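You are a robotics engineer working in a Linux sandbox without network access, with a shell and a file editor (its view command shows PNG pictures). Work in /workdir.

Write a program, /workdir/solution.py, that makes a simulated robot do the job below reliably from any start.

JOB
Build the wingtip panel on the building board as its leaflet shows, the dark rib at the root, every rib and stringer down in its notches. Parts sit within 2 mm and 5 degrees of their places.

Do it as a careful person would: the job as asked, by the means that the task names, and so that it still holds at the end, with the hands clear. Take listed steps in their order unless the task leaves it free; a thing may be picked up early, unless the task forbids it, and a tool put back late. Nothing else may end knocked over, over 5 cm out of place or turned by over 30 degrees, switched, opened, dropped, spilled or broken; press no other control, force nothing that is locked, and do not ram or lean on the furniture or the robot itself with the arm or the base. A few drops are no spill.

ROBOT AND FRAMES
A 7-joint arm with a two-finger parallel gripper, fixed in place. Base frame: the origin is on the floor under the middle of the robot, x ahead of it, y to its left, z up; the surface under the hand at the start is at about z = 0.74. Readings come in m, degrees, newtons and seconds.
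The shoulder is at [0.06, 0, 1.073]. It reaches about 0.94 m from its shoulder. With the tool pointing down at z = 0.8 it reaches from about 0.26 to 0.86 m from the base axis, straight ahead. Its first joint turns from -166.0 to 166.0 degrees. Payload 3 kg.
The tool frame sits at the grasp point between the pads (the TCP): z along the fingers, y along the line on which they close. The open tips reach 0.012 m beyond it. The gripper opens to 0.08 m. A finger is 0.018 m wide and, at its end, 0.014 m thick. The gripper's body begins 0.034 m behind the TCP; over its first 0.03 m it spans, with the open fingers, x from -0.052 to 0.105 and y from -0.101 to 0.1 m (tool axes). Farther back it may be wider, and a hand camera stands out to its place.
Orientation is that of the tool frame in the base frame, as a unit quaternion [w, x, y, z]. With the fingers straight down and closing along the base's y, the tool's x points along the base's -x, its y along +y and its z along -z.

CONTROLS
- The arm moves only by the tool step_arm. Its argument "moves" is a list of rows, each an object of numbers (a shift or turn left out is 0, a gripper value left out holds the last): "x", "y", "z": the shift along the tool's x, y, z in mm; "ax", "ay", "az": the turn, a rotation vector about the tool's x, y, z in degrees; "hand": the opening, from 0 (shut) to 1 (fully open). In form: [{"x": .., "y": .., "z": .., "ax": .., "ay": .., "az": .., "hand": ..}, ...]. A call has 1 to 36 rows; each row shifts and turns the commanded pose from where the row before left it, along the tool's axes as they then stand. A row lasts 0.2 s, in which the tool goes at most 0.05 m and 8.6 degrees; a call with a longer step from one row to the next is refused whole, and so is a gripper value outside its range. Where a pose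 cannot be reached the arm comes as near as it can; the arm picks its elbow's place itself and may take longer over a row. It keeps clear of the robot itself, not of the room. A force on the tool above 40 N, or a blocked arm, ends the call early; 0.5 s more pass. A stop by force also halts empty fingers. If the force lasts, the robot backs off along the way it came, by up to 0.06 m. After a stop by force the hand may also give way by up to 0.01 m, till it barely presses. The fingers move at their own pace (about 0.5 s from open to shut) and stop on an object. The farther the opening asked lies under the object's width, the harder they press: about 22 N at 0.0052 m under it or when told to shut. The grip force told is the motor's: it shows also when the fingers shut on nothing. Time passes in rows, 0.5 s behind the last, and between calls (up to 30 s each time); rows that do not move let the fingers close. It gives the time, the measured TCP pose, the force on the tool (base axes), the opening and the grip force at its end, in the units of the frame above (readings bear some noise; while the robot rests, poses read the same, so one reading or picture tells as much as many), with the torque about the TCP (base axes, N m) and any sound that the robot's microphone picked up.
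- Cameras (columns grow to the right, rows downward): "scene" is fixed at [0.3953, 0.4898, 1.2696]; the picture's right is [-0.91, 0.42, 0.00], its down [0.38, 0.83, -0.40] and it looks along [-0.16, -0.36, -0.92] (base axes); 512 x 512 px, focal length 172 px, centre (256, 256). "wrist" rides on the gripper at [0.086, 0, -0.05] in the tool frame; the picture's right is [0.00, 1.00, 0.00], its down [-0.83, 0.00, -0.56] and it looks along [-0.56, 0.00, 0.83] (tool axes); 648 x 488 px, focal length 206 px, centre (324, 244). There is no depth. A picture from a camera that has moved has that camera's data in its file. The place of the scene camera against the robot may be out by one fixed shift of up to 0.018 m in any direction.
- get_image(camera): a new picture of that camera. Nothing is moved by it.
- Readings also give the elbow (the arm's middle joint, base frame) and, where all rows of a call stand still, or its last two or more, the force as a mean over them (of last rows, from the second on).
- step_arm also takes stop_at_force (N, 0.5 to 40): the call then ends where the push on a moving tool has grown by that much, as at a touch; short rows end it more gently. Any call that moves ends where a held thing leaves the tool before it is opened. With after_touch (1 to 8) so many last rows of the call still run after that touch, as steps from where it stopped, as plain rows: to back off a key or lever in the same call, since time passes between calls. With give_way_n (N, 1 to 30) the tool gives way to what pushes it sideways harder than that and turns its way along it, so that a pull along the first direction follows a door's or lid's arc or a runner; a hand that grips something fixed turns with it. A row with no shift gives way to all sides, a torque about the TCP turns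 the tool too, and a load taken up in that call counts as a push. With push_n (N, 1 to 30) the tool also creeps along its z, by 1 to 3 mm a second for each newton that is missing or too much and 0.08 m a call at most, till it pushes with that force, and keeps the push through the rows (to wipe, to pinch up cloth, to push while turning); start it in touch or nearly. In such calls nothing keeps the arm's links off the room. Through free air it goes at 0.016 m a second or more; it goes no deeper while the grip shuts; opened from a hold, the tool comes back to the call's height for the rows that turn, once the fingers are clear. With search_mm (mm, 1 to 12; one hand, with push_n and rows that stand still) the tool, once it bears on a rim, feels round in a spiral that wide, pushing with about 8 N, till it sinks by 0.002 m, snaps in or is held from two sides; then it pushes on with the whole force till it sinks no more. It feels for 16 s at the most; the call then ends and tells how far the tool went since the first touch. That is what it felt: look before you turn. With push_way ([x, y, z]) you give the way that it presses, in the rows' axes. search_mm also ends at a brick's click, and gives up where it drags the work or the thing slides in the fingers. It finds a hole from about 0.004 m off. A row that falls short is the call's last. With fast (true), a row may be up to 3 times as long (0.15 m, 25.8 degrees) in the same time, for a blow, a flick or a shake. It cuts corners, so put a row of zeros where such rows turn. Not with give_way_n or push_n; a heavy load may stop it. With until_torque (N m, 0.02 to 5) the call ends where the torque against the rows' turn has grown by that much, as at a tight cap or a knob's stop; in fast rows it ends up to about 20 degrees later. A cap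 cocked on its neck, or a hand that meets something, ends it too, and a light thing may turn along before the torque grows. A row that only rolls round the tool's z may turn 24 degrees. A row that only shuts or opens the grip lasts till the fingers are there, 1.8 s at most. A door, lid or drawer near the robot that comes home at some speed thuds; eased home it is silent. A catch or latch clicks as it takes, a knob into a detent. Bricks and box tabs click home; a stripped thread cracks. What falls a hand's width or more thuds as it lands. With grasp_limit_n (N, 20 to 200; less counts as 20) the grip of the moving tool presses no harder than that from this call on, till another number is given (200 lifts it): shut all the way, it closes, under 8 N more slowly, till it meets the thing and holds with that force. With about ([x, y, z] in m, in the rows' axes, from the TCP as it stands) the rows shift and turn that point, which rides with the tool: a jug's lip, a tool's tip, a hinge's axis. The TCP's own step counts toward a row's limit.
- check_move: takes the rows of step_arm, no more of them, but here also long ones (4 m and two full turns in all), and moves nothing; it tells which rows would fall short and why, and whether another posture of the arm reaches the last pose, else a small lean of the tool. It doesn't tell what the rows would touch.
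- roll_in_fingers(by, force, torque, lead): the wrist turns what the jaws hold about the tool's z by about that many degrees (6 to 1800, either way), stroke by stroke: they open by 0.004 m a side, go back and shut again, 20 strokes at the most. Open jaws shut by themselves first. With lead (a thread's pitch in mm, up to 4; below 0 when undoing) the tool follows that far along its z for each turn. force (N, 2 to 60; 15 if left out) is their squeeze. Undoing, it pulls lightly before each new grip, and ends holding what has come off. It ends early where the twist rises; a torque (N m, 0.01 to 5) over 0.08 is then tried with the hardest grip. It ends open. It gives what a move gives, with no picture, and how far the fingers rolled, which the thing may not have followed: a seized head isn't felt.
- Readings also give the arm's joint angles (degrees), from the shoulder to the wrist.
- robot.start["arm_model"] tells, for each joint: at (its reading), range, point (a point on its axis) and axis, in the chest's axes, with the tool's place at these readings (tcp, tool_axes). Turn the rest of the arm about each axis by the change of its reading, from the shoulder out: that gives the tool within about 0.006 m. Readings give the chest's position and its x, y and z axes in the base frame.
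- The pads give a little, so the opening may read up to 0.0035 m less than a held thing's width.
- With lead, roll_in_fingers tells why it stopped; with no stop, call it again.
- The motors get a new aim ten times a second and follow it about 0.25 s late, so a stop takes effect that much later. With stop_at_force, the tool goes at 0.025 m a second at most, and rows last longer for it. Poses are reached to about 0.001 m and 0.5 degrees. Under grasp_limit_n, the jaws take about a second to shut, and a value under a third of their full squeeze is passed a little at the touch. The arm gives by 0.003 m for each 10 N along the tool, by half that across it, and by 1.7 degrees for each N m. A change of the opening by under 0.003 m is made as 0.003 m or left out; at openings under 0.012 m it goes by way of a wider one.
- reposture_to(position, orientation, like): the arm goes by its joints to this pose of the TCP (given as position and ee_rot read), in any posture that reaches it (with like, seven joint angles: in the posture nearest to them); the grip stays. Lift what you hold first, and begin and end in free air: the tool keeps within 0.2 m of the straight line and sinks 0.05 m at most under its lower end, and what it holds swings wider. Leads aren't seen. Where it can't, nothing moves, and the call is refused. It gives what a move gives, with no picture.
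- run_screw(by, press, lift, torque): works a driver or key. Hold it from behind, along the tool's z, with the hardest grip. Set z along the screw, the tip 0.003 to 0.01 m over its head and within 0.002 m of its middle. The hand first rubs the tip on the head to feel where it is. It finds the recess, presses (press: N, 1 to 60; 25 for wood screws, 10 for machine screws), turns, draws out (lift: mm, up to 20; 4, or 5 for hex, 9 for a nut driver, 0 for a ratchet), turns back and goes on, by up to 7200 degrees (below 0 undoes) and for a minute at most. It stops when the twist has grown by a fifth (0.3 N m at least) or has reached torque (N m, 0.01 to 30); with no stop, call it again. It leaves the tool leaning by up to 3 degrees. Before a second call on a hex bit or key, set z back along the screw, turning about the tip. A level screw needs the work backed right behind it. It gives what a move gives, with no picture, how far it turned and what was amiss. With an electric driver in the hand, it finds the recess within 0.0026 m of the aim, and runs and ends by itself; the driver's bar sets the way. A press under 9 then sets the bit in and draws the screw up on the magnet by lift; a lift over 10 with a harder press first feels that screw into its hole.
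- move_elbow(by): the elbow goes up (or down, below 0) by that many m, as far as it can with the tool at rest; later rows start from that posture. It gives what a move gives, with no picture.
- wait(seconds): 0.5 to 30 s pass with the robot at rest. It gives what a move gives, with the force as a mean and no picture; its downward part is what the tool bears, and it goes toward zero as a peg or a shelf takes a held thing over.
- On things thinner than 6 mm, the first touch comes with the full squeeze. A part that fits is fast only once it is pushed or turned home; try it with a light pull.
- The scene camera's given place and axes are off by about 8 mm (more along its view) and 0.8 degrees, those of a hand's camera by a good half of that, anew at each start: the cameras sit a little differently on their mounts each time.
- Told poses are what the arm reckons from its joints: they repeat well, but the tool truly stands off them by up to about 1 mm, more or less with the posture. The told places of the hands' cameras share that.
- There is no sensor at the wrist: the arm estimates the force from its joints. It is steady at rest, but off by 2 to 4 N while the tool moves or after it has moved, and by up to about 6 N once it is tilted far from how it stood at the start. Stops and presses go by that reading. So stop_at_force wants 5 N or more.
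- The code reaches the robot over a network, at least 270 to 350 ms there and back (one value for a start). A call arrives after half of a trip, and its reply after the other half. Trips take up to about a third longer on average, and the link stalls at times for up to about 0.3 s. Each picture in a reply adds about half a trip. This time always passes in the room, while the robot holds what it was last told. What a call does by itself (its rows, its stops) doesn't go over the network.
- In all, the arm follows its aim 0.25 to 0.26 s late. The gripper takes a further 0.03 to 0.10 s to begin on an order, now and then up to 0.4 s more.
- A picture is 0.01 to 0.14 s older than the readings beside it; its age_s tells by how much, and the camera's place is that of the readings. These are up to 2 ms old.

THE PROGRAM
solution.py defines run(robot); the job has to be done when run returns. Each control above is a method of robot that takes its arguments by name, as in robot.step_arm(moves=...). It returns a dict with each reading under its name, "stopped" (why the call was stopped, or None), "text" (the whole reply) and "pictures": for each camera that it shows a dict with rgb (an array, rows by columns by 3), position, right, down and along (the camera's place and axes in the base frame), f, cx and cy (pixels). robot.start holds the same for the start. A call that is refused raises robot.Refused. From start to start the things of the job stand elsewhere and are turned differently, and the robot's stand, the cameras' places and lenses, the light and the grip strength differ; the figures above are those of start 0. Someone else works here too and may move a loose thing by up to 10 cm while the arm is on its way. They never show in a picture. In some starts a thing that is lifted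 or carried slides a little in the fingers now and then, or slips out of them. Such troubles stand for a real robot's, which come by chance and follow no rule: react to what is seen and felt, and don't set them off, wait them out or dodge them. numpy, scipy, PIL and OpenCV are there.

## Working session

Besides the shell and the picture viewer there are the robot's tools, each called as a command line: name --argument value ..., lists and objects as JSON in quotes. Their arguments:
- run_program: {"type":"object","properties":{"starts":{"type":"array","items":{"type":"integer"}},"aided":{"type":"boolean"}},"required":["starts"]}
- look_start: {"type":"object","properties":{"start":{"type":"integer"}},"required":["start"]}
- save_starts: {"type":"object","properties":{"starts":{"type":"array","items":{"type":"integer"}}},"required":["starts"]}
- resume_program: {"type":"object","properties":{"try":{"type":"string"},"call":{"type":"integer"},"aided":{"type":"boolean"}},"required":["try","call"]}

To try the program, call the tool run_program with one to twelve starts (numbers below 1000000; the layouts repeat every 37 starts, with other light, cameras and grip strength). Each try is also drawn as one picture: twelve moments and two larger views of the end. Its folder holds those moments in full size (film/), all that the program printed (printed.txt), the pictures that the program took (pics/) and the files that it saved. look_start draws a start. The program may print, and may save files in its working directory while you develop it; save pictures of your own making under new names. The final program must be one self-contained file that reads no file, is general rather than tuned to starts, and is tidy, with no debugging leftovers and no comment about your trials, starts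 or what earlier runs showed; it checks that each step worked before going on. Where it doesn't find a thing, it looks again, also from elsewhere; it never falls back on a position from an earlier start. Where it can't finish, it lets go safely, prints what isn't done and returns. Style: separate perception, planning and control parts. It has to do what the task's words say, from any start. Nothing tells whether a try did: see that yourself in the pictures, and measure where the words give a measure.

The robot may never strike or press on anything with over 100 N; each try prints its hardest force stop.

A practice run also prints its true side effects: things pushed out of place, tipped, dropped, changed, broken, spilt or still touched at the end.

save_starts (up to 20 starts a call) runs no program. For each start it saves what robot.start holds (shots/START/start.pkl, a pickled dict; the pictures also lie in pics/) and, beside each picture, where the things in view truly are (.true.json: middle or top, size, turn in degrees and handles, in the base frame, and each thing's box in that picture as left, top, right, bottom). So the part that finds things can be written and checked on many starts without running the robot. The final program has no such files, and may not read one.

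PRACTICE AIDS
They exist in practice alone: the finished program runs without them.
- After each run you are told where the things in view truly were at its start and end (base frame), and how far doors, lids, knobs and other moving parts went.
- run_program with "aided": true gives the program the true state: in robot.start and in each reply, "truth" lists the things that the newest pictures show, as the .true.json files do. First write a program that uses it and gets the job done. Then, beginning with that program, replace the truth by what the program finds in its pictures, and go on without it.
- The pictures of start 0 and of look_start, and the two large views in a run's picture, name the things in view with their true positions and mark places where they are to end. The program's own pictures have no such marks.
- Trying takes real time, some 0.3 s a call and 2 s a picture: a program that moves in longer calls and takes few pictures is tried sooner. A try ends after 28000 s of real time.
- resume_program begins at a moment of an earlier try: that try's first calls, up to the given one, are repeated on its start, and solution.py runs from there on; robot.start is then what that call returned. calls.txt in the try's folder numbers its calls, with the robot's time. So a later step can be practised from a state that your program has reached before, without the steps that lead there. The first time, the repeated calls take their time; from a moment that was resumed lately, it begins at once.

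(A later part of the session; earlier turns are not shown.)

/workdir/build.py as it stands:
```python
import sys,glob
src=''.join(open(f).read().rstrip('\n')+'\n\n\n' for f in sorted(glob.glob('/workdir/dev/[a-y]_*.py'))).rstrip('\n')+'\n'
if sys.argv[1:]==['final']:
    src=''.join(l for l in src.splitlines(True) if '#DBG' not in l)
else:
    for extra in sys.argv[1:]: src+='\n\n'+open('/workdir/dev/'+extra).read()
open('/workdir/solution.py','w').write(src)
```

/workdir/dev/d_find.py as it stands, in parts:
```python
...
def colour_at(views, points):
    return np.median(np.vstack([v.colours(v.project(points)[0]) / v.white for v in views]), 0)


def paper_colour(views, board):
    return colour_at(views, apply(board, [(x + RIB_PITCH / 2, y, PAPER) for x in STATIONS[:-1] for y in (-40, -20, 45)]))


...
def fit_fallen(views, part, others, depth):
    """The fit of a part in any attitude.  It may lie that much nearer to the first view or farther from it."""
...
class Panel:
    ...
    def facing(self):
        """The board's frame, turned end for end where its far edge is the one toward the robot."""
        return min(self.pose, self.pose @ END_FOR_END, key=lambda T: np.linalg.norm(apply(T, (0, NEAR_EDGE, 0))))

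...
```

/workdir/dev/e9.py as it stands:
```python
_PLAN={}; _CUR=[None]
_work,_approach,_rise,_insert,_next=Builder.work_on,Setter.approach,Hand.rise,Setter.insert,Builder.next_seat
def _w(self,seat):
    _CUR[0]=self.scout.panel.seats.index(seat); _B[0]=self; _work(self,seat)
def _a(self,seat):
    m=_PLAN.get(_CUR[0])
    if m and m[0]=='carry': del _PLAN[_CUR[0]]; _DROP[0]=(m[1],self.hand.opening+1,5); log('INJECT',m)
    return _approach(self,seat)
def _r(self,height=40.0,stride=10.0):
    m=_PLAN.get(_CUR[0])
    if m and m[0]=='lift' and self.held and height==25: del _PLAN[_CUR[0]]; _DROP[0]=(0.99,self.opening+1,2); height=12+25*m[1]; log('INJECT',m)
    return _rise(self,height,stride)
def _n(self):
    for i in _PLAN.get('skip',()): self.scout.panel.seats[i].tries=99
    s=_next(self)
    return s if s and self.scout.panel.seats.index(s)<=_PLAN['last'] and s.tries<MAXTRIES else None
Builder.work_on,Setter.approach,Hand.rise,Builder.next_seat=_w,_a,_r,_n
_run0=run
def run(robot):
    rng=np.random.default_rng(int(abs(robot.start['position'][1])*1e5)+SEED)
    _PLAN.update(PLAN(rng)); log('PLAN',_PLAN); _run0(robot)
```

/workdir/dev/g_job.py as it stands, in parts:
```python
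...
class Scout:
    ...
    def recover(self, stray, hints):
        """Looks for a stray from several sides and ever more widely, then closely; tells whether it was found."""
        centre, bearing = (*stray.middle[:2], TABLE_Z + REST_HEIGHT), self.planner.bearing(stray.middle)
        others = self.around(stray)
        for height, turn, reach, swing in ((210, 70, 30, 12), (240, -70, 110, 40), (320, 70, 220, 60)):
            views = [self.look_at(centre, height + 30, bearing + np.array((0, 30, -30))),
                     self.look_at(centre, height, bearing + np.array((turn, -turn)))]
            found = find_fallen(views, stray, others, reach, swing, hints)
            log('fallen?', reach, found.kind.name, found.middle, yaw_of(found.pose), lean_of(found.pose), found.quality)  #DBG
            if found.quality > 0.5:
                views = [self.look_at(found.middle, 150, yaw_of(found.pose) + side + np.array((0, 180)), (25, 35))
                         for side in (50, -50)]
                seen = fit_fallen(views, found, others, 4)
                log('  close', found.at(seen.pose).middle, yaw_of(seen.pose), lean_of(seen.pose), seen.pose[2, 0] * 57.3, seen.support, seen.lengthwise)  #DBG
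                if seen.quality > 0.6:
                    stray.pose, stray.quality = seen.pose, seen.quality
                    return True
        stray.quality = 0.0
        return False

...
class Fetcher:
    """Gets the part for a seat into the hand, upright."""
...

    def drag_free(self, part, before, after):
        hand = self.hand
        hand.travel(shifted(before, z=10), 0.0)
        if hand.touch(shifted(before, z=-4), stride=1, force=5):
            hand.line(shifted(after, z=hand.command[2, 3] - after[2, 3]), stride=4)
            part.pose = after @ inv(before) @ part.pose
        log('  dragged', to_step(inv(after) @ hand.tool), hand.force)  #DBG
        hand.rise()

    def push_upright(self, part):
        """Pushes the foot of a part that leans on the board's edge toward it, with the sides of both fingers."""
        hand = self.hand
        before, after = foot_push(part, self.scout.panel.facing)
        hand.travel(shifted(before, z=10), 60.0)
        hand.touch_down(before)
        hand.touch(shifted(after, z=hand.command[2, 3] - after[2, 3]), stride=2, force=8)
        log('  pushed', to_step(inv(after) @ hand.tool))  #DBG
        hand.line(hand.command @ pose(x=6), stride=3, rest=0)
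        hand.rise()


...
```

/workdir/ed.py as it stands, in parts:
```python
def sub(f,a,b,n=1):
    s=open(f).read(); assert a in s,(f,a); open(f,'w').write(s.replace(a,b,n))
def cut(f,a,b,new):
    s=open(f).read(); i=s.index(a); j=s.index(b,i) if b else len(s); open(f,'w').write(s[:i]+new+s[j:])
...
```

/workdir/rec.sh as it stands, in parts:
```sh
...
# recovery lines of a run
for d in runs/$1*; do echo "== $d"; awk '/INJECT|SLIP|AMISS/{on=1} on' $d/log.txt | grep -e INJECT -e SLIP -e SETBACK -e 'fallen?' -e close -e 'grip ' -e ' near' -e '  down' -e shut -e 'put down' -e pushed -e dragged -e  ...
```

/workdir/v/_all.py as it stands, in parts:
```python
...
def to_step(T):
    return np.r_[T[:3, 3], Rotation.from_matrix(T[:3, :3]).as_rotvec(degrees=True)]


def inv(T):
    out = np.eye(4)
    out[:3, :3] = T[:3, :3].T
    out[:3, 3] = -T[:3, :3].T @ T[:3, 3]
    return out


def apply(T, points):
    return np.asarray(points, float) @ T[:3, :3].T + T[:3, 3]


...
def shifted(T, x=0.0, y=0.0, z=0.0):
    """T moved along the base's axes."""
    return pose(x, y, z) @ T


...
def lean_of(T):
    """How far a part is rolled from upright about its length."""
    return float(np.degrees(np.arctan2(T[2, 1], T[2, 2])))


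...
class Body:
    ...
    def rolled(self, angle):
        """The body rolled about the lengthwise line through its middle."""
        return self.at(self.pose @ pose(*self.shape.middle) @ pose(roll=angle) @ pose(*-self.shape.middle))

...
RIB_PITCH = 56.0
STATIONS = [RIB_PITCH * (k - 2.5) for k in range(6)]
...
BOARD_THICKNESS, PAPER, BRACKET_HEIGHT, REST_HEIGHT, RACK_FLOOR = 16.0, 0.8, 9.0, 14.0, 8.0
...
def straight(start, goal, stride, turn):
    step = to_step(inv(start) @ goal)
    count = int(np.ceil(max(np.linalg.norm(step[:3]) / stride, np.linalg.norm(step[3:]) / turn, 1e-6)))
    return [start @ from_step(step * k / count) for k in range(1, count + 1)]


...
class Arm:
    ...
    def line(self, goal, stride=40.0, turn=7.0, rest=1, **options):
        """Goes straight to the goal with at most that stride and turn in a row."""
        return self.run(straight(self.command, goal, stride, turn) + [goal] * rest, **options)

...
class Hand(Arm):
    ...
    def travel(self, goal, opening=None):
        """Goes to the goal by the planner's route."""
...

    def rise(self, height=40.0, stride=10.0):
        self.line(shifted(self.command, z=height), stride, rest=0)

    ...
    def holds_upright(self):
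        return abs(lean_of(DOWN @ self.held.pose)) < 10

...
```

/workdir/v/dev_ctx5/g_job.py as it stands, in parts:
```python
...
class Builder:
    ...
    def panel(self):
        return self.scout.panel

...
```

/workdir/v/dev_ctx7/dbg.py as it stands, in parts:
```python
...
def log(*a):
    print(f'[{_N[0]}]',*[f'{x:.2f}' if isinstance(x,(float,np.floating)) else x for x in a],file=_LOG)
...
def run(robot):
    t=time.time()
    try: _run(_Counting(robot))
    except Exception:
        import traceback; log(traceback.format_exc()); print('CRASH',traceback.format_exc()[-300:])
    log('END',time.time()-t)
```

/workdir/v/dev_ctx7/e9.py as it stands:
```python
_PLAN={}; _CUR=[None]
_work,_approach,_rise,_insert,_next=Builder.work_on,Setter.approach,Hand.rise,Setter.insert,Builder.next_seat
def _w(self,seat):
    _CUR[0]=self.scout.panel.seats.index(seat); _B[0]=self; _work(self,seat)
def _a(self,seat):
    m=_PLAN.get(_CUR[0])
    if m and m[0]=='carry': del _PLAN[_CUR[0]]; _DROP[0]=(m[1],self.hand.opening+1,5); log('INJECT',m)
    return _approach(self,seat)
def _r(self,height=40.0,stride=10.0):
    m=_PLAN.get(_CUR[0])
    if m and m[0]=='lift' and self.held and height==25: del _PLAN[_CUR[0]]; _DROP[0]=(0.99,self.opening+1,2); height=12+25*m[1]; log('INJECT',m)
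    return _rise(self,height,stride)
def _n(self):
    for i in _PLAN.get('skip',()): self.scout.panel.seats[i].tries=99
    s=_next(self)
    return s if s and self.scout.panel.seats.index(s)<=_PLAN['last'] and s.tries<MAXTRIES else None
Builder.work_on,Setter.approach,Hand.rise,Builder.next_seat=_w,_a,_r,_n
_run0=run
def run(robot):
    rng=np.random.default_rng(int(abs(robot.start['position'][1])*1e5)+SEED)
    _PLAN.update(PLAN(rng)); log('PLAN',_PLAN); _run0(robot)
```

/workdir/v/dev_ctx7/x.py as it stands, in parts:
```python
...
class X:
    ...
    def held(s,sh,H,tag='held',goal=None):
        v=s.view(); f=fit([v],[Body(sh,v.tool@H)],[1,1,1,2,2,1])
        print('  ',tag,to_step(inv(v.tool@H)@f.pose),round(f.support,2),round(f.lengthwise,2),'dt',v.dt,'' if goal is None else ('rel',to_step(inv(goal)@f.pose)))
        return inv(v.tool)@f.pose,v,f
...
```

```bash
cd /workdir && awk '/SLIP/{on=1} on' runs/041_start1/log.txt | grep -e SLIP -e SETBACK -e 'fallen?' -e close -e 'grip ' -e ' near' -e '  down' -e shut -e 'put down' -e pushed -e dragged -e 'no room' -e stop: | sed 's/  */ /g; s/np.float..//g' | cut -c1-100 | head -64; echo; grep -B7 -A3 "40 N" runs/041_start25/log.txt | sed 's/  */ /g; s/np.float..//g' | cut -c1-120; grep leaflet runs/041_start25/log.txt | cut -c1-90
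```

```text
[89] SLIP at [529.3 75.4 821.4] [ 285.08 -163.02 65.38]
[93] fallen? 30 spar [391.32 385.43 767.99] -36.87 28.68 0.37
[97] fallen? 110 spar [594.6 74.89 764.3 ] 43.63 89.96 0.86
[101] close [594.41 74.71 763.77] 43.59 90.38 0.09 0.85 0.83
[101] grip -1.64 [ 63.2 -11. 10.35 0. -0. 0. ] [0. 0. 0. 0. 0. 0.] 32.04 2.55
[103] near [-0.16 0.1 0.36 0.03 -0.05 -0.1 ] 0.93 0.94 227.90
[106] down [ 0.08 -0.15 1.49 0.04 -0.11 0.11] [ 0.3 -1.1 -0.5]
[107] shut 21.00 22.04 [ 1.7 -1.7 0. ]
[110] put down [-0.1 0.38 0.46 -0.16 0.15 0.13]
[118] fallen? 30 spar [318.15 272.13 744.01] 140.33 -91.78 0.57
[124] close [318. 272.23 743.92] 140.24 -89.57 -0.01 0.69 0.34
[130] fallen? 110 spar [318.63 271.83 744.84] 140.36 -94.91 0.62
[135] close [318.15 272.3 743.81] 140.23 -89.63 -0.05 0.68 0.35
[141] fallen? 220 spar [318.36 271.84 745.13] 140.37 76.24 0.91
[146] close [317.84 272.01 745.58] 140.13 72.42 0.17 0.61 0.30
[146] SETBACK the fallen spar is not to be had
[150] fallen? 30 spar [318.42 271.82 744.09] 140.38 -92.13 0.58
[155] close [318.22 272.15 743.92] 140.24 -89.37 0.00 0.66 0.26
[160] fallen? 110 spar [318.65 271.73 744.94] 140.34 -91.44 0.64
[165] close [318.08 272.23 743.87] 140.24 -89.38 -0.05 0.67 0.35
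[170] fallen? 220 spar [317.92 271.8 745.2 ] 140.38 86.94 0.91
[176] close [318.06 272.41 744.02] 140.24 90.12 -0.01 0.80 0.63
[176] no room -5.00
[179] stop: stopped in row 16: the force on the tool changed by as much as was asked; the commanded 
[180] dragged [-0.11 0.35 2.06 -0.2 0.16 -0.17] [ 2.3 -0.5 0.4]
[185] fallen? 30 spar [361. 236.73 743.28] 140.17 86.66 0.61
[189] close [360.49 236.56 743.44] 140.23 91.01 -0.03 0.54 0.40
[193] fallen? 110 spar [318.25 272.75 743.83] 140.23 -85.08 0.64
[197] close [317.7 272.35 743.59] 140.24 -89.52 -0.02 0.68 0.34
[201] fallen? 220 spar [317.71 272.09 744.01] 140.53 79.50 0.91
[206] close [317.7 272.2 743.38] 140.23 90.51 -0.05 0.84 0.81
[206] no room -5.00
[209] stop: stopped in row 13: the force on the tool changed by as much as was asked; the commanded 
[210] dragged [ 0.13 0.53 0.71 -0.05 0.1 -0.18] [ 2.2 -1.6 0.1]
[215] fallen? 30 spar [317.19 271.49 743.53] 140.20 88.45 0.83
[219] close [317.41 271.2 743.82] 140.23 90.72 0.02 0.81 0.71
[219] no room -5.00
[221] stop: stopped in row 15: the force on the tool passed its limit at 40 N (the readings are from
[222] dragged [-0.11 -0.07 1.21 0. 0. 0.33] [ 2.1 -0.2 -0.5]
[228] fallen? 30 spar [317.55 271.35 743.42] 140.22 91.98 0.81
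[232] close [316.93 271.11 743.29] 140.24 90.77 0.03 0.78 0.63
[232] no room -5.00
[234] stop: stopped in row 15: the force on the tool changed by as much as was asked; the commanded 
[235] dragged [0.04 0.43 0.71 0.1 0.05 0.08] [ 2.1 -0.6 -1.2]
[241] fallen? 30 spar [316.95 270.79 743.93] 140.14 89.80 0.83
[245] close [317.34 270.64 743.49] 140.23 90.84 -0.01 0.81 0.75
[245] no room -5.00
[247] stop: stopped in row 12: the force on the tool changed by as much as was asked; the commanded 
[248] dragged [ 0.32 -0.58 1.08 0.1 0.05 0.07] [ 2.2 -0.6 -0.3]
[254] fallen? 30 spar [316.11 270.01 743.82] 140.10 89.14 0.81
[258] close [316.54 270.04 743.7 ] 140.23 90.78 -0.02 0.80 0.71
[258] no room -5.00
[260] stop: stopped in row 12: the force on the tool changed by as much as was asked; the commanded 
[261] dragged [ 0.57 -0.28 2.21 0.1 0.05 0.08] [ 0.9 -0.4 -0.7]
[262] SETBACK the fallen spar is not to be had
[267] fallen? 30 spar [316.4 269.78 743.86] 140.17 90.97 0.82
[271] close [316.6 269.76 743.66] 140.25 90.63 -0.02 0.81 0.76
[271] no room -5.00
[273] stop: stopped in row 12: the force on the tool changed by as much as was asked; the commanded 
[274] dragged [ 0.16 0.5 1.44 -0.15 0.31 -0.06] [ 0.2 -0.7 -0.9]
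[280] fallen? 30 spar [315.9 269.28 743.87] 140.17 93.60 0.82
[284] close [315.73 269.06 743.74] 140.24 90.36 -0.07 0.82 0.77
[284] no room -5.00
[286] stop: stopped in row 13: the force on the tool changed by as much as was asked; the commanded 

[210] INSPECT spar at x 0, y 19 mm [ 0.19 0.45 0.38 1.71 -0.01 0.03] 0.90 0.73 527.98 [0.19 0.54 0.41] 
[210] INSPECT dark rib at x -140, y 0 mm [ 0.05 -0.05 0.47 0.21 0.17 -0.01] 0.84 0.62 290.30 [0.05 0.06 0.68] 
[210] INSPECT rib at x -84, y 0 mm [-0.39 -0.03 0.4 0.12 -0.14 -0.29] 0.87 0.66 240.15 [0.39 0.39 0.58] J
[210] ===== rib at x -28, y 0 mm
[210] grip 0.03 [ 3. 0. 23.5 0. -0. 0. ] [0. 0. 0. 0. 0. 0.] 17.15 26.21
[212] near [-0.09 0.15 0.11 0.2 -0.01 0.07] 0.90 0.67 136.88
[214] down [-0.97 0.14 1.42 0.13 -0.07 0.2 ] [-1.5 -0.6 -2.4]
[215] stop: stopped in row 1: the force on the tool passed its limit at 40 N (the readings are from after the stop); the
[215] shut 3.40 4.00 [-0.5 -1. 0. ]
[217] slid? 0.87 0.44 0.86 0.39 [-0.33 1.27 0.05]
[217] HOLD [-0.81 0.18 0.85 0.56 1. -0.75] 0.87 0.44 3.40
[11] leaflet 0.87 [ 51.88 136.51 -15.23  -0.27   0.16  -4.49]
[31] leaflet 0.77 [ 53.26 137.55 -16.68  -0.25   0.14  -4.48]
[62] leaflet 0.80 [ 51.4  136.42 -15.12  -0.2    0.14  -4.49]
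[96] leaflet 0.87 [ 51.58 136.42 -15.24  -0.3    0.11  -4.53]
[190] leaflet 0.88 [ 51.41 136.54 -15.12  -0.25   0.09  -4.47]
[359] leaflet 0.74 [ 48.58 146.35 -15.24  -0.18   0.15  -6.1 ]
```

```bash
cd /workdir && cat > /tmp/e.py <<'EOF'
from ed import *
cut(G,'    def drag_free(self, part, before, after):','    def push_upright','''    def drag_free(self, part, before, after):
        hand = self.hand
        hand.travel(shifted(before, z=10), 0.0)
        hand.line(shifted(before, z=2), stride=3)
        hand.wipe(shifted(after, z=2))
        log('  dragged', to_step(inv(after) @ hand.tool), hand.force)  #DBG
        part.pose = after @ inv(before) @ part.pose
        hand.rise()

''')
sub(F,'''    def rise(self, height''','''    def wipe(self, goal):
        """Presses the fingertips on what is just under them and draws it along to the goal."""
        try:
            self.run([self.command] * 6 + straight(self.command, goal, 3.0, 7.0), push_n=7)
        finally:
            self.command = self.tool

    def rise(self, height''')
sub(G,'''                seen = fit_fallen(views, found, others, 4)
''','''                guesses = [found] + [found.rolled(180)] * (abs(lean_of(found.pose)) > 60)
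                seen = max((fit_fallen(views, guess, others, 4) for guess in guesses), key=lambda f: f.quality)
''')
sub(D,'''    return colour_at(views, apply(board, [(x + RIB_PITCH / 2, y, PAPER) for x in STATIONS[:-1] for y in (-40, -20, 45)]))''','''    bays = [(x + RIB_PITCH / 2, y, PAPER) for x in STATIONS[:-1] for y in (-40, -20, 45)]
    return colour_at(views, apply(board, bays))''')
EOF
PYTHONPATH=. python3 /tmp/e.py; cat > dev/e11.py <<'EOF'
_put=Fetcher.put_down; _SPOILT=set()
def _p(self,tool):
    k=self.hand.held.kind
    if not self.hand.holds_upright() and k not in _SPOILT:
        _SPOILT.add(k); log('INJECT bad perch')
        tool=shifted(tool,*(self.scout.panel.facing[:3,:3]@(0,-6,0)))
    return _put(self,tool)
Fetcher.put_down=_p
EOF
cat > dev/e9a.py <<'EOF'
SEED=5; MAXTRIES=7
def PLAN(rng):
    mode=lambda: ('carry',float(0.25+0.3*rng.random()))
    return {2:mode(),'last':2,'skip':(0,1)}
EOF
python3 build.py e9a.py e9.py e11.py dbg.py
```

```text
(no output)
```

run_program --starts '[1,3,12,15]'

```text
start 1: the program ran to its end; ended at 129 s after 58 calls; force stops 0; side effects: none; picture: runs/042_start1/film.png
truly, at the start (base frame, m): building board middle [0.363, 0.396, 0.752], turned -39.0 degrees; leading edge strip middle [0.536, 0.181, 0.763], turned 56.0 degrees; trailing edge strip middle [0.573, 0.156, 0.759], turned 56.0 degrees; slotted spar middle [0.743, 0.109, 0.751], turned -138.0 degrees; dark root rib middle [0.124, 0.639, 0.763], turned -76.0 degrees; wing rib middle [0.108, 0.705, 0.763], turned -76.0 degrees; wing rib middle [0.1, 0.738, 0.763], turned -76.0 degrees; wing rib middle [0.116, 0.672, 0.763], turned -76.0 degrees; wing rib middle [0.132, 0.606, 0.763], turned -76.0 degrees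; wing rib middle [0.14, 0.573, 0.763], turned -76.0 degrees; square stringer middle [0.607, 0.134, 0.757], turned 56.0 degrees; square stringer middle [0.634, 0.116, 0.757], turned 56.0 degrees; leaflet middle [0.553, 0.594, 0.873], turned -45.0 degrees; rib holder middle [0.12, 0.655, 0.747], turned -76.0 degrees
truly, at the end (base frame, m): building board middle [0.363, 0.396, 0.752], turned -39.0 degrees; slotted spar middle [0.375, 0.412, 0.767], turned -39.0 degrees; dark root rib middle [0.124, 0.639, 0.763], turned -76.0 degrees; wing rib middle [0.108, 0.705, 0.763], turned -76.0 degrees; wing rib middle [0.1, 0.738, 0.763], turned -76.0 degrees; wing rib middle [0.116, 0.672, 0.763], turned -76.0 degrees; wing rib middle [0.132, 0.606, 0.763], turned -76.0 degrees; wing rib middle [0.14, 0.573, 0.763], turned -76.0 degrees; leaflet middle [0.553, 0.594, 0.873], turned -45.0 degrees; rib holder middle [0.12, 0.655, 0.747], turned -76.0 degrees
the spar has slipped out of the fingers
not done: trailing edge at x 0, y -75 mm, leading edge at x 0, y 73 mm, dark rib at x -140, y 0 mm, rib at x -84, y 0 mm, rib at x -28, y 0 mm, rib at x 28, y 0 mm, rib at x 84, y 0 mm, rib at x 140, y 0 mm, stringer at x 0, y -21 mm, stringer at x 0, y 44 mm

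start 3: the program ran to its end; ended at 262 s after 111 calls; force stops 0; side effects: none; picture: runs/042_start3/film.png
truly, at the start (base frame, m): building board middle [0.433, 0.484, 0.752], turned -44.0 degrees; leading edge strip middle [0.612, 0.272, 0.763], turned 67.0 degrees; trailing edge strip middle [0.654, 0.254, 0.759], turned 67.0 degrees; slotted spar middle [0.753, 0.213, 0.765], turned 67.0 degrees; dark root rib middle [0.256, 0.743, 0.763], turned -35.0 degrees; wing rib middle [0.2, 0.781, 0.763], turned -35.0 degrees; wing rib middle [0.172, 0.801, 0.763], turned -35.0 degrees; wing rib middle [0.228, 0.762, 0.763], turned -35.0 degrees; wing rib middle [0.284, 0.724, 0.763], turned -35.0 degrees; wing rib middle [0.312, 0.704, 0.763], turned -35.0 degrees; square stringer middle [0.691, 0.239, 0.757], turned 67.0 degrees; square stringer middle [0.721, 0.226, 0.757], turned 67.0 degrees; rib holder middle [0.242, 0.753, 0.747], turned -35.0 degrees
truly, at the end (base frame, m): building board middle [0.433, 0.484, 0.752], turned -44.0 degrees; leading edge strip middle [0.612, 0.272, 0.763], turned 67.0 degrees; trailing edge strip middle [0.654, 0.254, 0.759], turned 67.0 degrees; slotted spar middle [0.447, 0.498, 0.767], turned -44.0 degrees; dark root rib middle [0.256, 0.743, 0.763], turned -35.0 degrees; wing rib middle [0.2, 0.781, 0.763], turned -35.0 degrees; wing rib middle [0.172, 0.801, 0.763], turned -35.0 degrees; wing rib middle [0.228, 0.762, 0.763], turned -35.0 degrees; wing rib middle [0.284, 0.724, 0.763], turned -35.0 degrees; wing rib middle [0.312, 0.704, 0.763], turned -35.0 degrees; square stringer middle [0.691, 0.239, 0.757], turned 67.0 degrees; square stringer middle [0.721, 0.226, 0.757],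 turned 67.0 degrees; leaflet middle [0.583, 0.725, 0.873], turned -46.0 degrees; rib holder middle [0.242, 0.753, 0.747], turned -35.0 degrees; strip rest middle [0.681, 0.243, 0.751], turned 67.0 degrees
the spar has slipped out of the fingers
not done: trailing edge at x 0, y -75 mm, leading edge at x 0, y 73 mm, dark rib at x -140, y 0 mm, rib at x -84, y 0 mm, rib at x -28, y 0 mm, rib at x 28, y 0 mm, rib at x 84, y 0 mm, rib at x 140, y 0 mm, stringer at x 0, y -21 mm, stringer at x 0, y 44 mm

start 12: the program ran to its end; ended at 139 s after 66 calls; force stops 0; side effects: none; picture: runs/042_start12/film.png
truly, at the start (base frame, m): building board middle [0.388, 0.439, 0.752], turned 142.0 degrees; leading edge strip middle [0.627, 0.285, 0.763], turned 53.0 degrees; trailing edge strip middle [0.663, 0.258, 0.759], turned 53.0 degrees; slotted spar middle [0.749, 0.193, 0.765], turned 53.0 degrees; dark root rib middle [0.253, 0.744, 0.763], turned -41.0 degrees; wing rib middle [0.202, 0.789, 0.763], turned -41.0 degrees; wing rib middle [0.177, 0.812, 0.763], turned -41.0 degrees; wing rib middle [0.228, 0.767, 0.763], turned -41.0 degrees; wing rib middle [0.279, 0.722, 0.763], turned -41.0 degrees; wing rib middle [0.304, 0.699, 0.763], turned -41.0 degrees; square stringer middle [0.695, 0.234, 0.757], turned 53.0 degrees; square stringer middle [0.722, 0.214, 0.757], turned 53.0 degrees
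truly, at the end (base frame, m): building board middle [0.388, 0.439, 0.752], turned 142.0 degrees; leading edge strip middle [0.627, 0.285, 0.763], turned 53.0 degrees; trailing edge strip middle [0.663, 0.258, 0.759], turned 53.0 degrees; slotted spar middle [0.376, 0.423, 0.767], turned 142.0 degrees; dark root rib middle [0.253, 0.744, 0.763], turned -41.0 degrees; wing rib middle [0.202, 0.789, 0.763], turned -41.0 degrees; wing rib middle [0.177, 0.812, 0.763], turned -41.0 degrees; wing rib middle [0.228, 0.767, 0.763], turned -41.0 degrees; wing rib middle [0.279, 0.722, 0.763], turned -41.0 degrees; wing rib middle [0.304, 0.699, 0.763], turned -41.0 degrees; square stringer middle [0.695, 0.234, 0.757], turned 53.0 degrees; square stringer middle [0.722, 0.214, 0.757], turned 53.0 degrees; leaflet middle [0.596, 0.639, 0.873], turned -45.0 degrees; strip rest middle [0.687, 0.24, 0.751], turned 53.0 degrees; rib holder middle [0.241, 0.756, 0.747], turned -41.0 degrees
the spar has slipped out of the fingers
not done: trailing edge at x 0, y -75 mm, leading edge at x 0, y 73 mm, dark rib at x -140, y 0 mm, rib at x -84, y 0 mm, rib at x -28, y 0 mm, rib at x 28, y 0 mm, rib at x 84, y 0 mm, rib at x 140, y 0 mm, stringer at x 0, y -21 mm, stringer at x 0, y 44 mm

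start 15: the program ran to its end; ended at 221 s after 85 calls; force stops 0; side effects: none; picture: runs/042_start15/film.png
truly, at the start (base frame, m): building board middle [0.549, 0.086, 0.752], turned -96.0 degrees; leading edge strip middle [0.532, -0.17, 0.763], turned 4.0 degrees; trailing edge strip middle [0.536, -0.215, 0.759], turned 4.0 degrees; slotted spar middle [0.543, -0.323, 0.765], turned 4.0 degrees; dark root rib middle [0.616, 0.427, 0.763], turned -80.0 degrees; wing rib middle [0.605, 0.494, 0.763], turned -80.0 degrees; wing rib middle [0.599, 0.527, 0.763], turned -80.0 degrees; wing rib middle [0.61, 0.46, 0.763], turned -80.0 degrees; wing rib middle [0.622, 0.393, 0.763], turned -80.0 degrees; wing rib middle [0.628, 0.36, 0.763], turned -80.0 degrees; square stringer middle [0.538, -0.255, 0.757], turned 4.0 degrees; square stringer middle [0.541, -0.288, 0.757], turned 4.0 degrees; strip rest middle [0.538, -0.245, 0.751], turned 4.0 degrees
truly, at the end (base frame, m): building board middle [0.549, 0.086, 0.752], turned -96.0 degrees; leading edge strip middle [0.532, -0.17, 0.763], turned 4.0 degrees; trailing edge strip middle [0.536, -0.215, 0.759], turned 4.0 degrees; slotted spar middle [0.569, 0.084, 0.767], turned -97.0 degrees; dark root rib middle [0.616, 0.427, 0.763], turned -80.0 degrees; wing rib middle [0.605, 0.494, 0.763], turned -80.0 degrees; wing rib middle [0.599, 0.527, 0.763], turned -80.0 degrees; wing rib middle [0.61, 0.46, 0.763], turned -80.0 degrees; wing rib middle [0.622, 0.393, 0.763], turned -80.0 degrees; wing rib middle [0.628, 0.36, 0.763], turned -80.0 degrees; square stringer middle [0.538, -0.255, 0.757], turned 4.0 degrees; square stringer middle [0.541, -0.288, 0.757], turned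 4.0 degrees; leaflet middle [0.806, 0.098, 0.873], turned -86.0 degrees; strip rest middle [0.538, -0.245, 0.751], turned 4.0 degrees; rib holder middle [0.613, 0.443, 0.747], turned -80.0 degrees
the spar has slipped out of the fingers
not done: trailing edge at x 0, y -75 mm, leading edge at x 0, y 73 mm, dark rib at x -140, y 0 mm, rib at x -84, y 0 mm, rib at x -28, y 0 mm, rib at x 28, y 0 mm, rib at x 84, y 0 mm, rib at x 140, y 0 mm, stringer at x 0, y -21 mm, stringer at x 0, y 44 mm
```

```bash
cd /workdir && for s in 1 3 12 15; do echo "== $s"; awk '/SLIP/{on=1} on' runs/042_start$s/log.txt | grep -e INJECT -e SETBACK -e close -e pushed -e dragged -e 'no room' | sed 's/  */ /g; s/np.float..//g' | cut -c1-90; done
```

```text
== 1
[36] close [521.55 127.11 765.73] 56.28 -0.18 0.14 0.79 0.78
== 3
[35] close [592.38 398.64 770.71] 101.70 -91.66 -3.19 0.89 0.74
[42] INJECT bad perch
[54] close [352.93 399.17 743.88] -43.87 -90.28 0.02 0.84 0.83
[54] no room -5.00
[57] dragged [-2.42 0.03 1.38 -0.02 -0.26 -0.03] [2.7 4.1 4.7]
[67] close [338.71 383.99 743.84] -43.94 -89.79 -0.02 0.86 0.86
[87] close [350.77 397.99 751.86] -43.79 0.29 -0.01 0.95 0.88
== 12
[37] close [485.05 239.39 767.88] 86.21 -3.72 5.80 0.92 0.78
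== 15
[39] close [ 578.64 -143.22 768.38] 26.80 -103.04 -5.63 0.94 0.86
[46] INJECT bad perch
[59] close [428.23 98.95 751.64] -96.78 0.30 0.04 0.95 0.86
```

```bash
cd /workdir && cat > dev/e9a.py <<'EOF'
SEED=7; MAXTRIES=99
def PLAN(rng):
    mode=lambda: ('carry',float(0.15+0.7*rng.random()))
    return {int(rng.integers(3,9)):mode(),int(rng.integers(9,11)):mode(),'last':10}
EOF
python3 build.py e9a.py e9.py dbg.py
```

```text
(no output)
```

run_program --starts '[5,6,7,9,10,16,17,18]'

```text
start 5: the program ran to its end; ended at 7511 s after 4528 calls; force stops 2, the hardest at 40 N; side effects: wp trail on the floor; picture: runs/043_start5/film.png
truly, at the start (base frame, m): building board middle [0.405, 0.504, 0.752], turned -41.0 degrees; leading edge strip middle [0.546, 0.292, 0.763], turned 42.0 degrees; trailing edge strip middle [0.576, 0.259, 0.759], turned 42.0 degrees; slotted spar middle [0.649, 0.179, 0.765], turned 42.0 degrees; dark root rib middle [0.131, 0.693, 0.763], turned -60.0 degrees; wing rib middle [0.097, 0.751, 0.763], turned -60.0 degrees; wing rib middle [0.08, 0.781, 0.763], turned -60.0 degrees; wing rib middle [0.114, 0.722, 0.763], turned -60.0 degrees; wing rib middle [0.148, 0.663, 0.763], turned -60.0 degrees; wing rib middle [0.165, 0.634, 0.763], turned -60.0 degrees; square stringer middle [0.603, 0.229, 0.757], turned 42.0 degrees; square stringer middle [0.626, 0.205, 0.757], turned 42.0 degrees; strip rest middle [0.597, 0.237, 0.751], turned 42.0 degrees
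truly, at the end (base frame, m): building board middle [0.408, 0.503, 0.752], turned -41.0 degrees; leading edge strip middle [0.484, 0.6, 0.747], turned -44.0 degrees; trailing edge strip middle [0.331, -0.082, 0.002], turned -83.0 degrees; slotted spar middle [0.441, 0.548, 0.767], turned 139.0 degrees; dark root rib middle [0.323, 0.625, 0.771], turned -41.0 degrees; wing rib middle [0.097, 0.752, 0.763], turned -60.0 degrees; wing rib middle [0.365, 0.588, 0.771], turned -41.0 degrees; wing rib middle [0.114, 0.722, 0.763], turned -60.0 degrees; wing rib middle [0.514, 0.412, 0.784], turned -41.0 degrees; wing rib middle [0.165, 0.634, 0.763], turned -60.0 degrees; square stringer middle [0.603, 0.229, 0.757], turned 42.0 degrees; square stringer middle [0.625, 0.205, 0.757], turned 42.0 degrees; strip rest middle [0.597, 0.237, 0.751], turned 42.0 degrees; leaflet middle [0.561, 0.674, 0.873], turned -45.0 degrees
the rib has slipped out of the fingers
the board is no longer where it was seen
the board is no longer where it was seen
the board is no longer where it was seen
the rib does not go into its seat
the rib does not go into its seat
the rib does not go into its seat
the rib does not go into its seat
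the board is no longer where it was seen
the building board is not to be seen
the building board is not to be seen
the building board is not to be seen
the building board is not to be seen
the building board is not to be seen
the building board is not to be seen
the building board is not to be seen
the building board is not to be seen
the building board is not to be seen
the building board is not to be seen
the board is no longer where it was seen
the rib does not go into its seat
the board is no longer where it was seen
the board is no longer where it was seen
the board is no longer where it was seen
the rib does not go into its seat
the rib does not go into its seat
the rib does not go into its seat
the rib does not go into its seat
the rib does not go into its seat
the rib does not go into its seat
the rib does not go into its seat
the rib does not go into its seat
the rib does not go into its seat
the board is no longer where it was seen
the board is no longer where it was seen
the board is no longer where it was seen
the board is no longer where it was seen
the board is no longer where it was seen
the board is no longer where it was seen
the board is no longer where it was seen
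the board is no longer where it was seen
the board is no longer where it was seen
the board is no longer where it was seen
the rib has slipped out of the fingers
the rib does not go into its seat
the rib does not go into its seat
the rib does not go into its seat
the rib does not go into its seat
not done: rib at x -28, y 0 mm, rib at x 28, y 0 mm, rib at x 84, y 0 mm, rib at x 140, y 0 mm, stringer at x 0, y -21 mm, stringer at x 0, y 44 mm

start 6: the program ran to its end; ended at 604 s after 348 calls; force stops 0; side effects: none; picture: runs/043_start6/film.png
truly, at the start (base frame, m): building board middle [0.386, 0.509, 0.752], turned -49.0 degrees; leading edge strip middle [0.549, 0.291, 0.763], turned 36.0 degrees; trailing edge strip middle [0.575, 0.254, 0.759], turned 36.0 degrees; slotted spar middle [0.639, 0.167, 0.765], turned 36.0 degrees; dark root rib middle [0.106, 0.709, 0.763], turned -37.0 degrees; wing rib middle [0.052, 0.75, 0.763], turned -37.0 degrees; wing rib middle [0.024, 0.77, 0.763], turned -37.0 degrees; wing rib middle [0.079, 0.729, 0.763], turned -37.0 degrees; wing rib middle [0.133, 0.689, 0.763], turned -37.0 degrees; wing rib middle [0.16, 0.668, 0.763], turned -37.0 degrees; square stringer middle [0.599, 0.222, 0.757], turned 36.0 degrees; square stringer middle [0.618, 0.195, 0.757], turned 36.0 degrees; leaflet middle [0.538, 0.697, 0.873], turned -44.0 degrees; strip rest middle [0.593, 0.23, 0.751], turned 36.0 degrees
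truly, at the end (base frame, m): building board middle [0.386, 0.509, 0.752], turned -49.0 degrees; leading edge strip middle [0.442, 0.558, 0.765], turned -49.0 degrees; trailing edge strip middle [0.33, 0.461, 0.761], turned -49.0 degrees; slotted spar middle [0.401, 0.522, 0.767], turned 131.0 degrees; dark root rib middle [0.296, 0.616, 0.771], turned -49.0 degrees; wing rib middle [0.405, 0.488, 0.771], turned -49.0 degrees; wing rib middle [0.369, 0.531, 0.771], turned -49.0 degrees; wing rib middle [0.478, 0.404, 0.771], turned -49.0 degrees; wing rib middle [0.441, 0.446, 0.771], turned -49.0 degrees; wing rib middle [0.332, 0.573, 0.771], turned -49.0 degrees; square stringer middle [0.42, 0.539, 0.781], turned 131.0 degrees; square stringer middle [0.371, 0.496, 0.775], turned 131.0 degrees; strip rest middle [0.593, 0.23, 0.751], turned 36.0 degrees; leaflet middle [0.538, 0.697, 0.873], turned -44.0 degrees
the rib has slipped out of the fingers
the stringer has slipped out of the fingers
the panel is built

start 7: the program ran to its end; ended at 630 s after 371 calls; force stops 0; side effects: none; picture: runs/043_start7/film.png
truly, at the start (base frame, m): building board middle [0.428, 0.543, 0.752], turned -46.0 degrees; leading edge strip middle [0.677, 0.408, 0.763], turned 48.0 degrees; trailing edge strip middle [0.711, 0.378, 0.759], turned 48.0 degrees; slotted spar middle [0.791, 0.306, 0.765], turned 48.0 degrees; dark root rib middle [0.155, 0.744, 0.763], turned -36.0 degrees; wing rib middle [0.1, 0.784, 0.763], turned -36.0 degrees; wing rib middle [0.072, 0.804, 0.763], turned -36.0 degrees; wing rib middle [0.127, 0.764, 0.763], turned -36.0 degrees; wing rib middle [0.182, 0.724, 0.763], turned -36.0 degrees; wing rib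 middle [0.21, 0.704, 0.763], turned -36.0 degrees; square stringer middle [0.74, 0.351, 0.757], turned 48.0 degrees; square stringer middle [0.765, 0.329, 0.757], turned 48.0 degrees
truly, at the end (base frame, m): building board middle [0.428, 0.543, 0.752], turned -46.0 degrees; leading edge strip middle [0.481, 0.595, 0.765], turned -46.0 degrees; trailing edge strip middle [0.375, 0.491, 0.761], turned -46.0 degrees; slotted spar middle [0.442, 0.557, 0.767], turned 134.0 degrees; dark root rib middle [0.331, 0.644, 0.771], turned -46.0 degrees; wing rib middle [0.487, 0.484, 0.771], turned -46.0 degrees; wing rib middle [0.37, 0.604, 0.771], turned -46.0 degrees; wing rib middle [0.526, 0.443, 0.771], turned -46.0 degrees; wing rib middle [0.409, 0.564, 0.771], turned -46.0 degrees; wing rib middle [0.448, 0.524, 0.771], turned -46.0 degrees; square stringer middle [0.414, 0.529, 0.775], turned 134.0 degrees; square stringer middle [0.46, 0.574, 0.781], turned 134.0 degrees; leaflet middle [0.568, 0.726, 0.873], turned -44.0 degrees; strip rest middle [0.733, 0.358, 0.751], turned 48.0 degrees
the dark rib has slipped out of the fingers
the stringer has slipped out of the fingers
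the panel is built

start 9: the program ran to its end; ended at 699 s after 394 calls; force stops 0; side effects: none; picture: runs/043_start9/film.png
truly, at the start (base frame, m): building board middle [0.562, 0.127, 0.752], turned -95.0 degrees; leading edge strip middle [0.558, -0.111, 0.763], turned 0.0 degrees; trailing edge strip middle [0.558, -0.156, 0.759], turned 0.0 degrees; slotted spar middle [0.579, -0.319, 0.751], turned -176.0 degrees; dark root rib middle [0.547, 0.474, 0.763], turned -78.0 degrees; wing rib middle [0.532, 0.541, 0.763], turned -78.0 degrees; wing rib middle [0.525, 0.574, 0.763], turned -78.0 degrees; wing rib middle [0.54, 0.507, 0.763], turned -78.0 degrees; wing rib middle [0.554, 0.441, 0.763], turned -78.0 degrees; wing rib middle [0.561, 0.408, 0.763], turned -78.0 degrees; square stringer middle [0.558, -0.196, 0.757], turned 0.0 degrees; square stringer middle [0.558, -0.229, 0.757], turned 0.0 degrees; leaflet middle [0.8, 0.13, 0.873], turned -89.0 degrees; rib holder middle [0.543, 0.491, 0.747], turned -78.0 degrees; strip rest middle [0.558, -0.186, 0.751], turned 0.0 degrees
truly, at the end (base frame, m): building board middle [0.562, 0.127, 0.752], turned -95.0 degrees; leading edge strip middle [0.636, 0.121, 0.765], turned -95.0 degrees; trailing edge strip middle [0.488, 0.133, 0.761], turned -95.0 degrees; slotted spar middle [0.582, 0.125, 0.767], turned -95.0 degrees; dark root rib middle [0.575, 0.266, 0.771], turned -95.0 degrees; wing rib middle [0.556, 0.043, 0.771], turned -95.0 degrees; wing rib middle [0.57, 0.211, 0.771], turned -95.0 degrees; wing rib middle [0.552, -0.013, 0.771], turned -95.0 degrees; wing rib middle [0.561, 0.099, 0.771], turned -95.0 degrees; wing rib middle [0.566, 0.155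, 0.771], turned -95.0 degrees; square stringer middle [0.607, 0.124, 0.781], turned 85.0 degrees; square stringer middle [0.543, 0.128, 0.775], turned 85.0 degrees; leaflet middle [0.8, 0.13, 0.873], turned -89.0 degrees; strip rest middle [0.558, -0.186, 0.751], turned 0.0 degrees; rib holder middle [0.543, 0.491, 0.747], turned -78.0 degrees
the rib has slipped out of the fingers
the stringer has slipped out of the fingers
the panel is built

start 10: the program ran to its end; ended at 2059 s after 814 calls; force stops 0; side effects: none; picture: runs/043_start10/film.png
truly, at the start (base frame, m): building board middle [0.461, 0.454, 0.752], turned -44.0 degrees; leading edge strip middle [0.686, 0.27, 0.763], turned 49.0 degrees; trailing edge strip middle [0.72, 0.241, 0.759], turned 49.0 degrees; slotted spar middle [0.802, 0.17, 0.765], turned 49.0 degrees; dark root rib middle [0.237, 0.699, 0.763], turned -31.0 degrees; wing rib middle [0.179, 0.735, 0.763], turned -31.0 degrees; wing rib middle [0.15, 0.752, 0.763], turned -31.0 degrees; wing rib middle [0.208, 0.717, 0.763], turned -31.0 degrees; wing rib middle [0.266, 0.682, 0.763], turned -31.0 degrees; wing rib middle [0.295, 0.664, 0.763], turned -31.0 degrees; square stringer middle [0.751, 0.214, 0.757], turned 49.0 degrees; square stringer middle [0.776, 0.193, 0.757], turned 49.0 degrees; leaflet middle [0.63, 0.645, 0.873], turned -40.0 degrees; strip rest middle [0.743, 0.221, 0.751], turned 49.0 degrees
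truly, at the end (base frame, m): building board middle [0.461, 0.454, 0.752], turned -44.0 degrees; leading edge strip middle [0.512, 0.507, 0.765], turned -44.0 degrees; trailing edge strip middle [0.409, 0.401, 0.761], turned -44.0 degrees; slotted spar middle [0.474, 0.468, 0.767], turned 136.0 degrees; dark root rib middle [0.361, 0.553, 0.771], turned -44.0 degrees; wing rib middle [0.457, 0.571, 0.772], turned -130.0 degrees; wing rib middle [0.401, 0.513, 0.771], turned -44.0 degrees; wing rib middle [0.521, 0.396, 0.771], turned -44.0 degrees; wing rib middle [0.481, 0.435, 0.771], turned -44.0 degrees; wing rib middle [0.441, 0.474, 0.771], turned -44.0 degrees; square stringer middle [0.75, 0.215, 0.757], turned 49.0 degrees; square stringer middle [0.775, 0.193, 0.757], turned 49.0 degrees; strip rest middle [0.743, 0.221, 0.751], turned 49.0 degrees
the rib has slipped out of the fingers
no rib is to be seen
no rib is to be seen
no rib is to be seen
no rib is to be seen
no rib is to be seen
no rib is to be seen
no rib is to be seen
no rib is to be seen
no rib is to be seen
no rib is to be seen
no rib is to be seen
not done: rib at x 140, y 0 mm, stringer at x 0, y -21 mm, stringer at x 0, y 44 mm

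start 16: the program ran to its end; ended at 720 s after 429 calls; force stops 2, the hardest at 40 N; side effects: none; picture: runs/043_start16/film.png
truly, at the start (base frame, m): building board middle [0.368, 0.501, 0.752], turned -45.0 degrees; leading edge strip middle [0.638, 0.363, 0.763], turned -143.0 degrees; trailing edge strip middle [0.589, 0.267, 0.759], turned 38.0 degrees; slotted spar middle [0.657, 0.183, 0.765], turned 38.0 degrees; dark root rib middle [0.188, 0.753, 0.763], turned -35.0 degrees; wing rib middle [0.132, 0.791, 0.763], turned -35.0 degrees; wing rib middle [0.104, 0.811, 0.763], turned -35.0 degrees; wing rib middle [0.16, 0.772, 0.763], turned -35.0 degrees; wing rib middle [0.216, 0.733, 0.763], turned -35.0 degrees; wing rib middle [0.244, 0.714, 0.763], turned -35.0 degrees; square stringer middle [0.614, 0.236, 0.757], turned 38.0 degrees; square stringer middle [0.635, 0.21, 0.757], turned 38.0 degrees
truly, at the end (base frame, m): building board middle [0.368, 0.501, 0.752], turned -45.0 degrees; leading edge strip middle [0.42, 0.554, 0.765], turned -45.0 degrees; trailing edge strip middle [0.315, 0.449, 0.761], turned -45.0 degrees; slotted spar middle [0.382, 0.516, 0.767], turned 135.0 degrees; dark root rib middle [0.27, 0.602, 0.771], turned -45.0 degrees; wing rib middle [0.428, 0.443, 0.771], turned -45.0 degrees; wing rib middle [0.309, 0.562, 0.771], turned -45.0 degrees; wing rib middle [0.388, 0.483, 0.771], turned -45.0 degrees; wing rib middle [0.467, 0.403, 0.771], turned -45.0 degrees; wing rib middle [0.349, 0.523, 0.771], turned -45.0 degrees; square stringer middle [0.4, 0.534, 0.781], turned 135.0 degrees; square stringer middle [0.354, 0.488, 0.775], turned 135.0 degrees; strip rest middle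 [0.608, 0.244, 0.751], turned 38.0 degrees; leaflet middle [0.561, 0.674, 0.873], turned -45.0 degrees
the rib has slipped out of the fingers
the stringer has slipped out of the fingers
the panel is built

start 17: the program ran to its end; ended at 728 s after 429 calls; force stops 0; side effects: none; picture: runs/043_start17/film.png
truly, at the start (base frame, m): building board middle [0.313, 0.429, 0.752], turned -54.0 degrees; leading edge strip middle [0.601, 0.334, 0.763], turned 30.0 degrees; trailing edge strip middle [0.624, 0.295, 0.759], turned 30.0 degrees; slotted spar middle [0.677, 0.202, 0.765], turned 30.0 degrees; dark root rib middle [0.088, 0.663, 0.763], turned -71.0 degrees; wing rib middle [0.066, 0.727, 0.763], turned -71.0 degrees; wing rib middle [0.055, 0.759, 0.763], turned -71.0 degrees; wing rib middle [0.077, 0.695, 0.763], turned -71.0 degrees; wing rib middle [0.099, 0.631, 0.763], turned -71.0 degrees; wing rib middle [0.109, 0.598, 0.763], turned -71.0 degrees; square stringer middle [0.643, 0.261, 0.757], turned 30.0 degrees; square stringer middle [0.66, 0.232, 0.757], turned 30.0 degrees; leaflet middle [0.457, 0.708, 0.873], turned -45.0 degrees; rib holder middle [0.082, 0.679, 0.747], turned -71.0 degrees
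truly, at the end (base frame, m): building board middle [0.313, 0.429, 0.752], turned -54.0 degrees; leading edge strip middle [0.373, 0.472, 0.765], turned -54.0 degrees; trailing edge strip middle [0.252, 0.386, 0.761], turned -54.0 degrees; slotted spar middle [0.329, 0.441, 0.767], turned 126.0 degrees; dark root rib middle [0.232, 0.543, 0.771], turned -54.0 degrees; wing rib middle [0.297, 0.452, 0.771], turned -54.0 degrees; wing rib middle [0.395, 0.316, 0.771], turned -54.0 degrees; wing rib middle [0.363, 0.361, 0.771], turned -54.0 degrees; wing rib middle [0.33, 0.407, 0.771], turned -54.0 degrees; wing rib middle [0.264, 0.498, 0.771], turned -54.0 degrees; square stringer middle [0.297, 0.417, 0.775], turned -54.0 degrees; square stringer middle [0.349, 0.455, 0.781], turned 126.0 degrees; strip rest middle [0.639, 0.269, 0.751], turned 30.0 degrees; leaflet middle [0.457, 0.708, 0.873], turned -45.0 degrees
the rib has slipped out of the fingers
the stringer has slipped out of the fingers
the stringer at x 0, y -21 mm does not sit as it should
the panel is built

start 18: the program ran to its end; ended at 784 s after 444 calls; force stops 1, the hardest at 40 N; side effects: none; picture: runs/043_start18/film.png
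truly, at the start (base frame, m): building board middle [0.44, 0.465, 0.752], turned -45.0 degrees; leading edge strip middle [0.586, 0.264, 0.763], turned 46.0 degrees; trailing edge strip middle [0.618, 0.233, 0.759], turned 46.0 degrees; slotted spar middle [0.725, 0.128, 0.751], turned 46.0 degrees; dark root rib middle [0.138, 0.616, 0.763], turned -82.0 degrees; wing rib middle [0.128, 0.683, 0.763], turned -82.0 degrees; wing rib middle [0.123, 0.717, 0.763], turned -82.0 degrees; wing rib middle [0.133, 0.649, 0.763], turned -82.0 degrees; wing rib middle [0.143, 0.582, 0.763], turned -82.0 degrees; wing rib middle [0.148, 0.549, 0.763], turned -82.0 degrees; square stringer middle [0.647, 0.205, 0.757], turned 46.0 degrees; square stringer middle [0.671, 0.182, 0.757], turned 46.0 degrees; leaflet middle [0.605, 0.63, 0.873], turned -46.0 degrees; rib holder middle [0.135, 0.633, 0.747], turned -82.0 degrees; strip rest middle [0.64, 0.212, 0.751], turned 46.0 degrees
truly, at the end (base frame, m): building board middle [0.44, 0.465, 0.752], turned -45.0 degrees; leading edge strip middle [0.492, 0.517, 0.765], turned -45.0 degrees; trailing edge strip middle [0.387, 0.413, 0.761], turned -45.0 degrees; slotted spar middle [0.454, 0.479, 0.767], turned 135.0 degrees; dark root rib middle [0.341, 0.565, 0.771], turned -45.0 degrees; wing rib middle [0.46, 0.446, 0.771], turned -45.0 degrees; wing rib middle [0.421, 0.486, 0.771], turned -45.0 degrees; wing rib middle [0.381, 0.525, 0.771], turned -45.0 degrees; wing rib middle [0.539, 0.366, 0.771], turned -45.0 degrees; wing rib middle [0.5, 0.406, 0.771], turned -45.0 degrees; square stringer middle [0.471, 0.497, 0.781], turned 135.0 degrees; square stringer middle [0.425, 0.451, 0.775], turned 135.0 degrees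; strip rest middle [0.64, 0.212, 0.751], turned 46.0 degrees; leaflet middle [0.605, 0.63, 0.873], turned -46.0 degrees
the rib has slipped out of the fingers
the stringer has slipped out of the fingers
the panel is built
```

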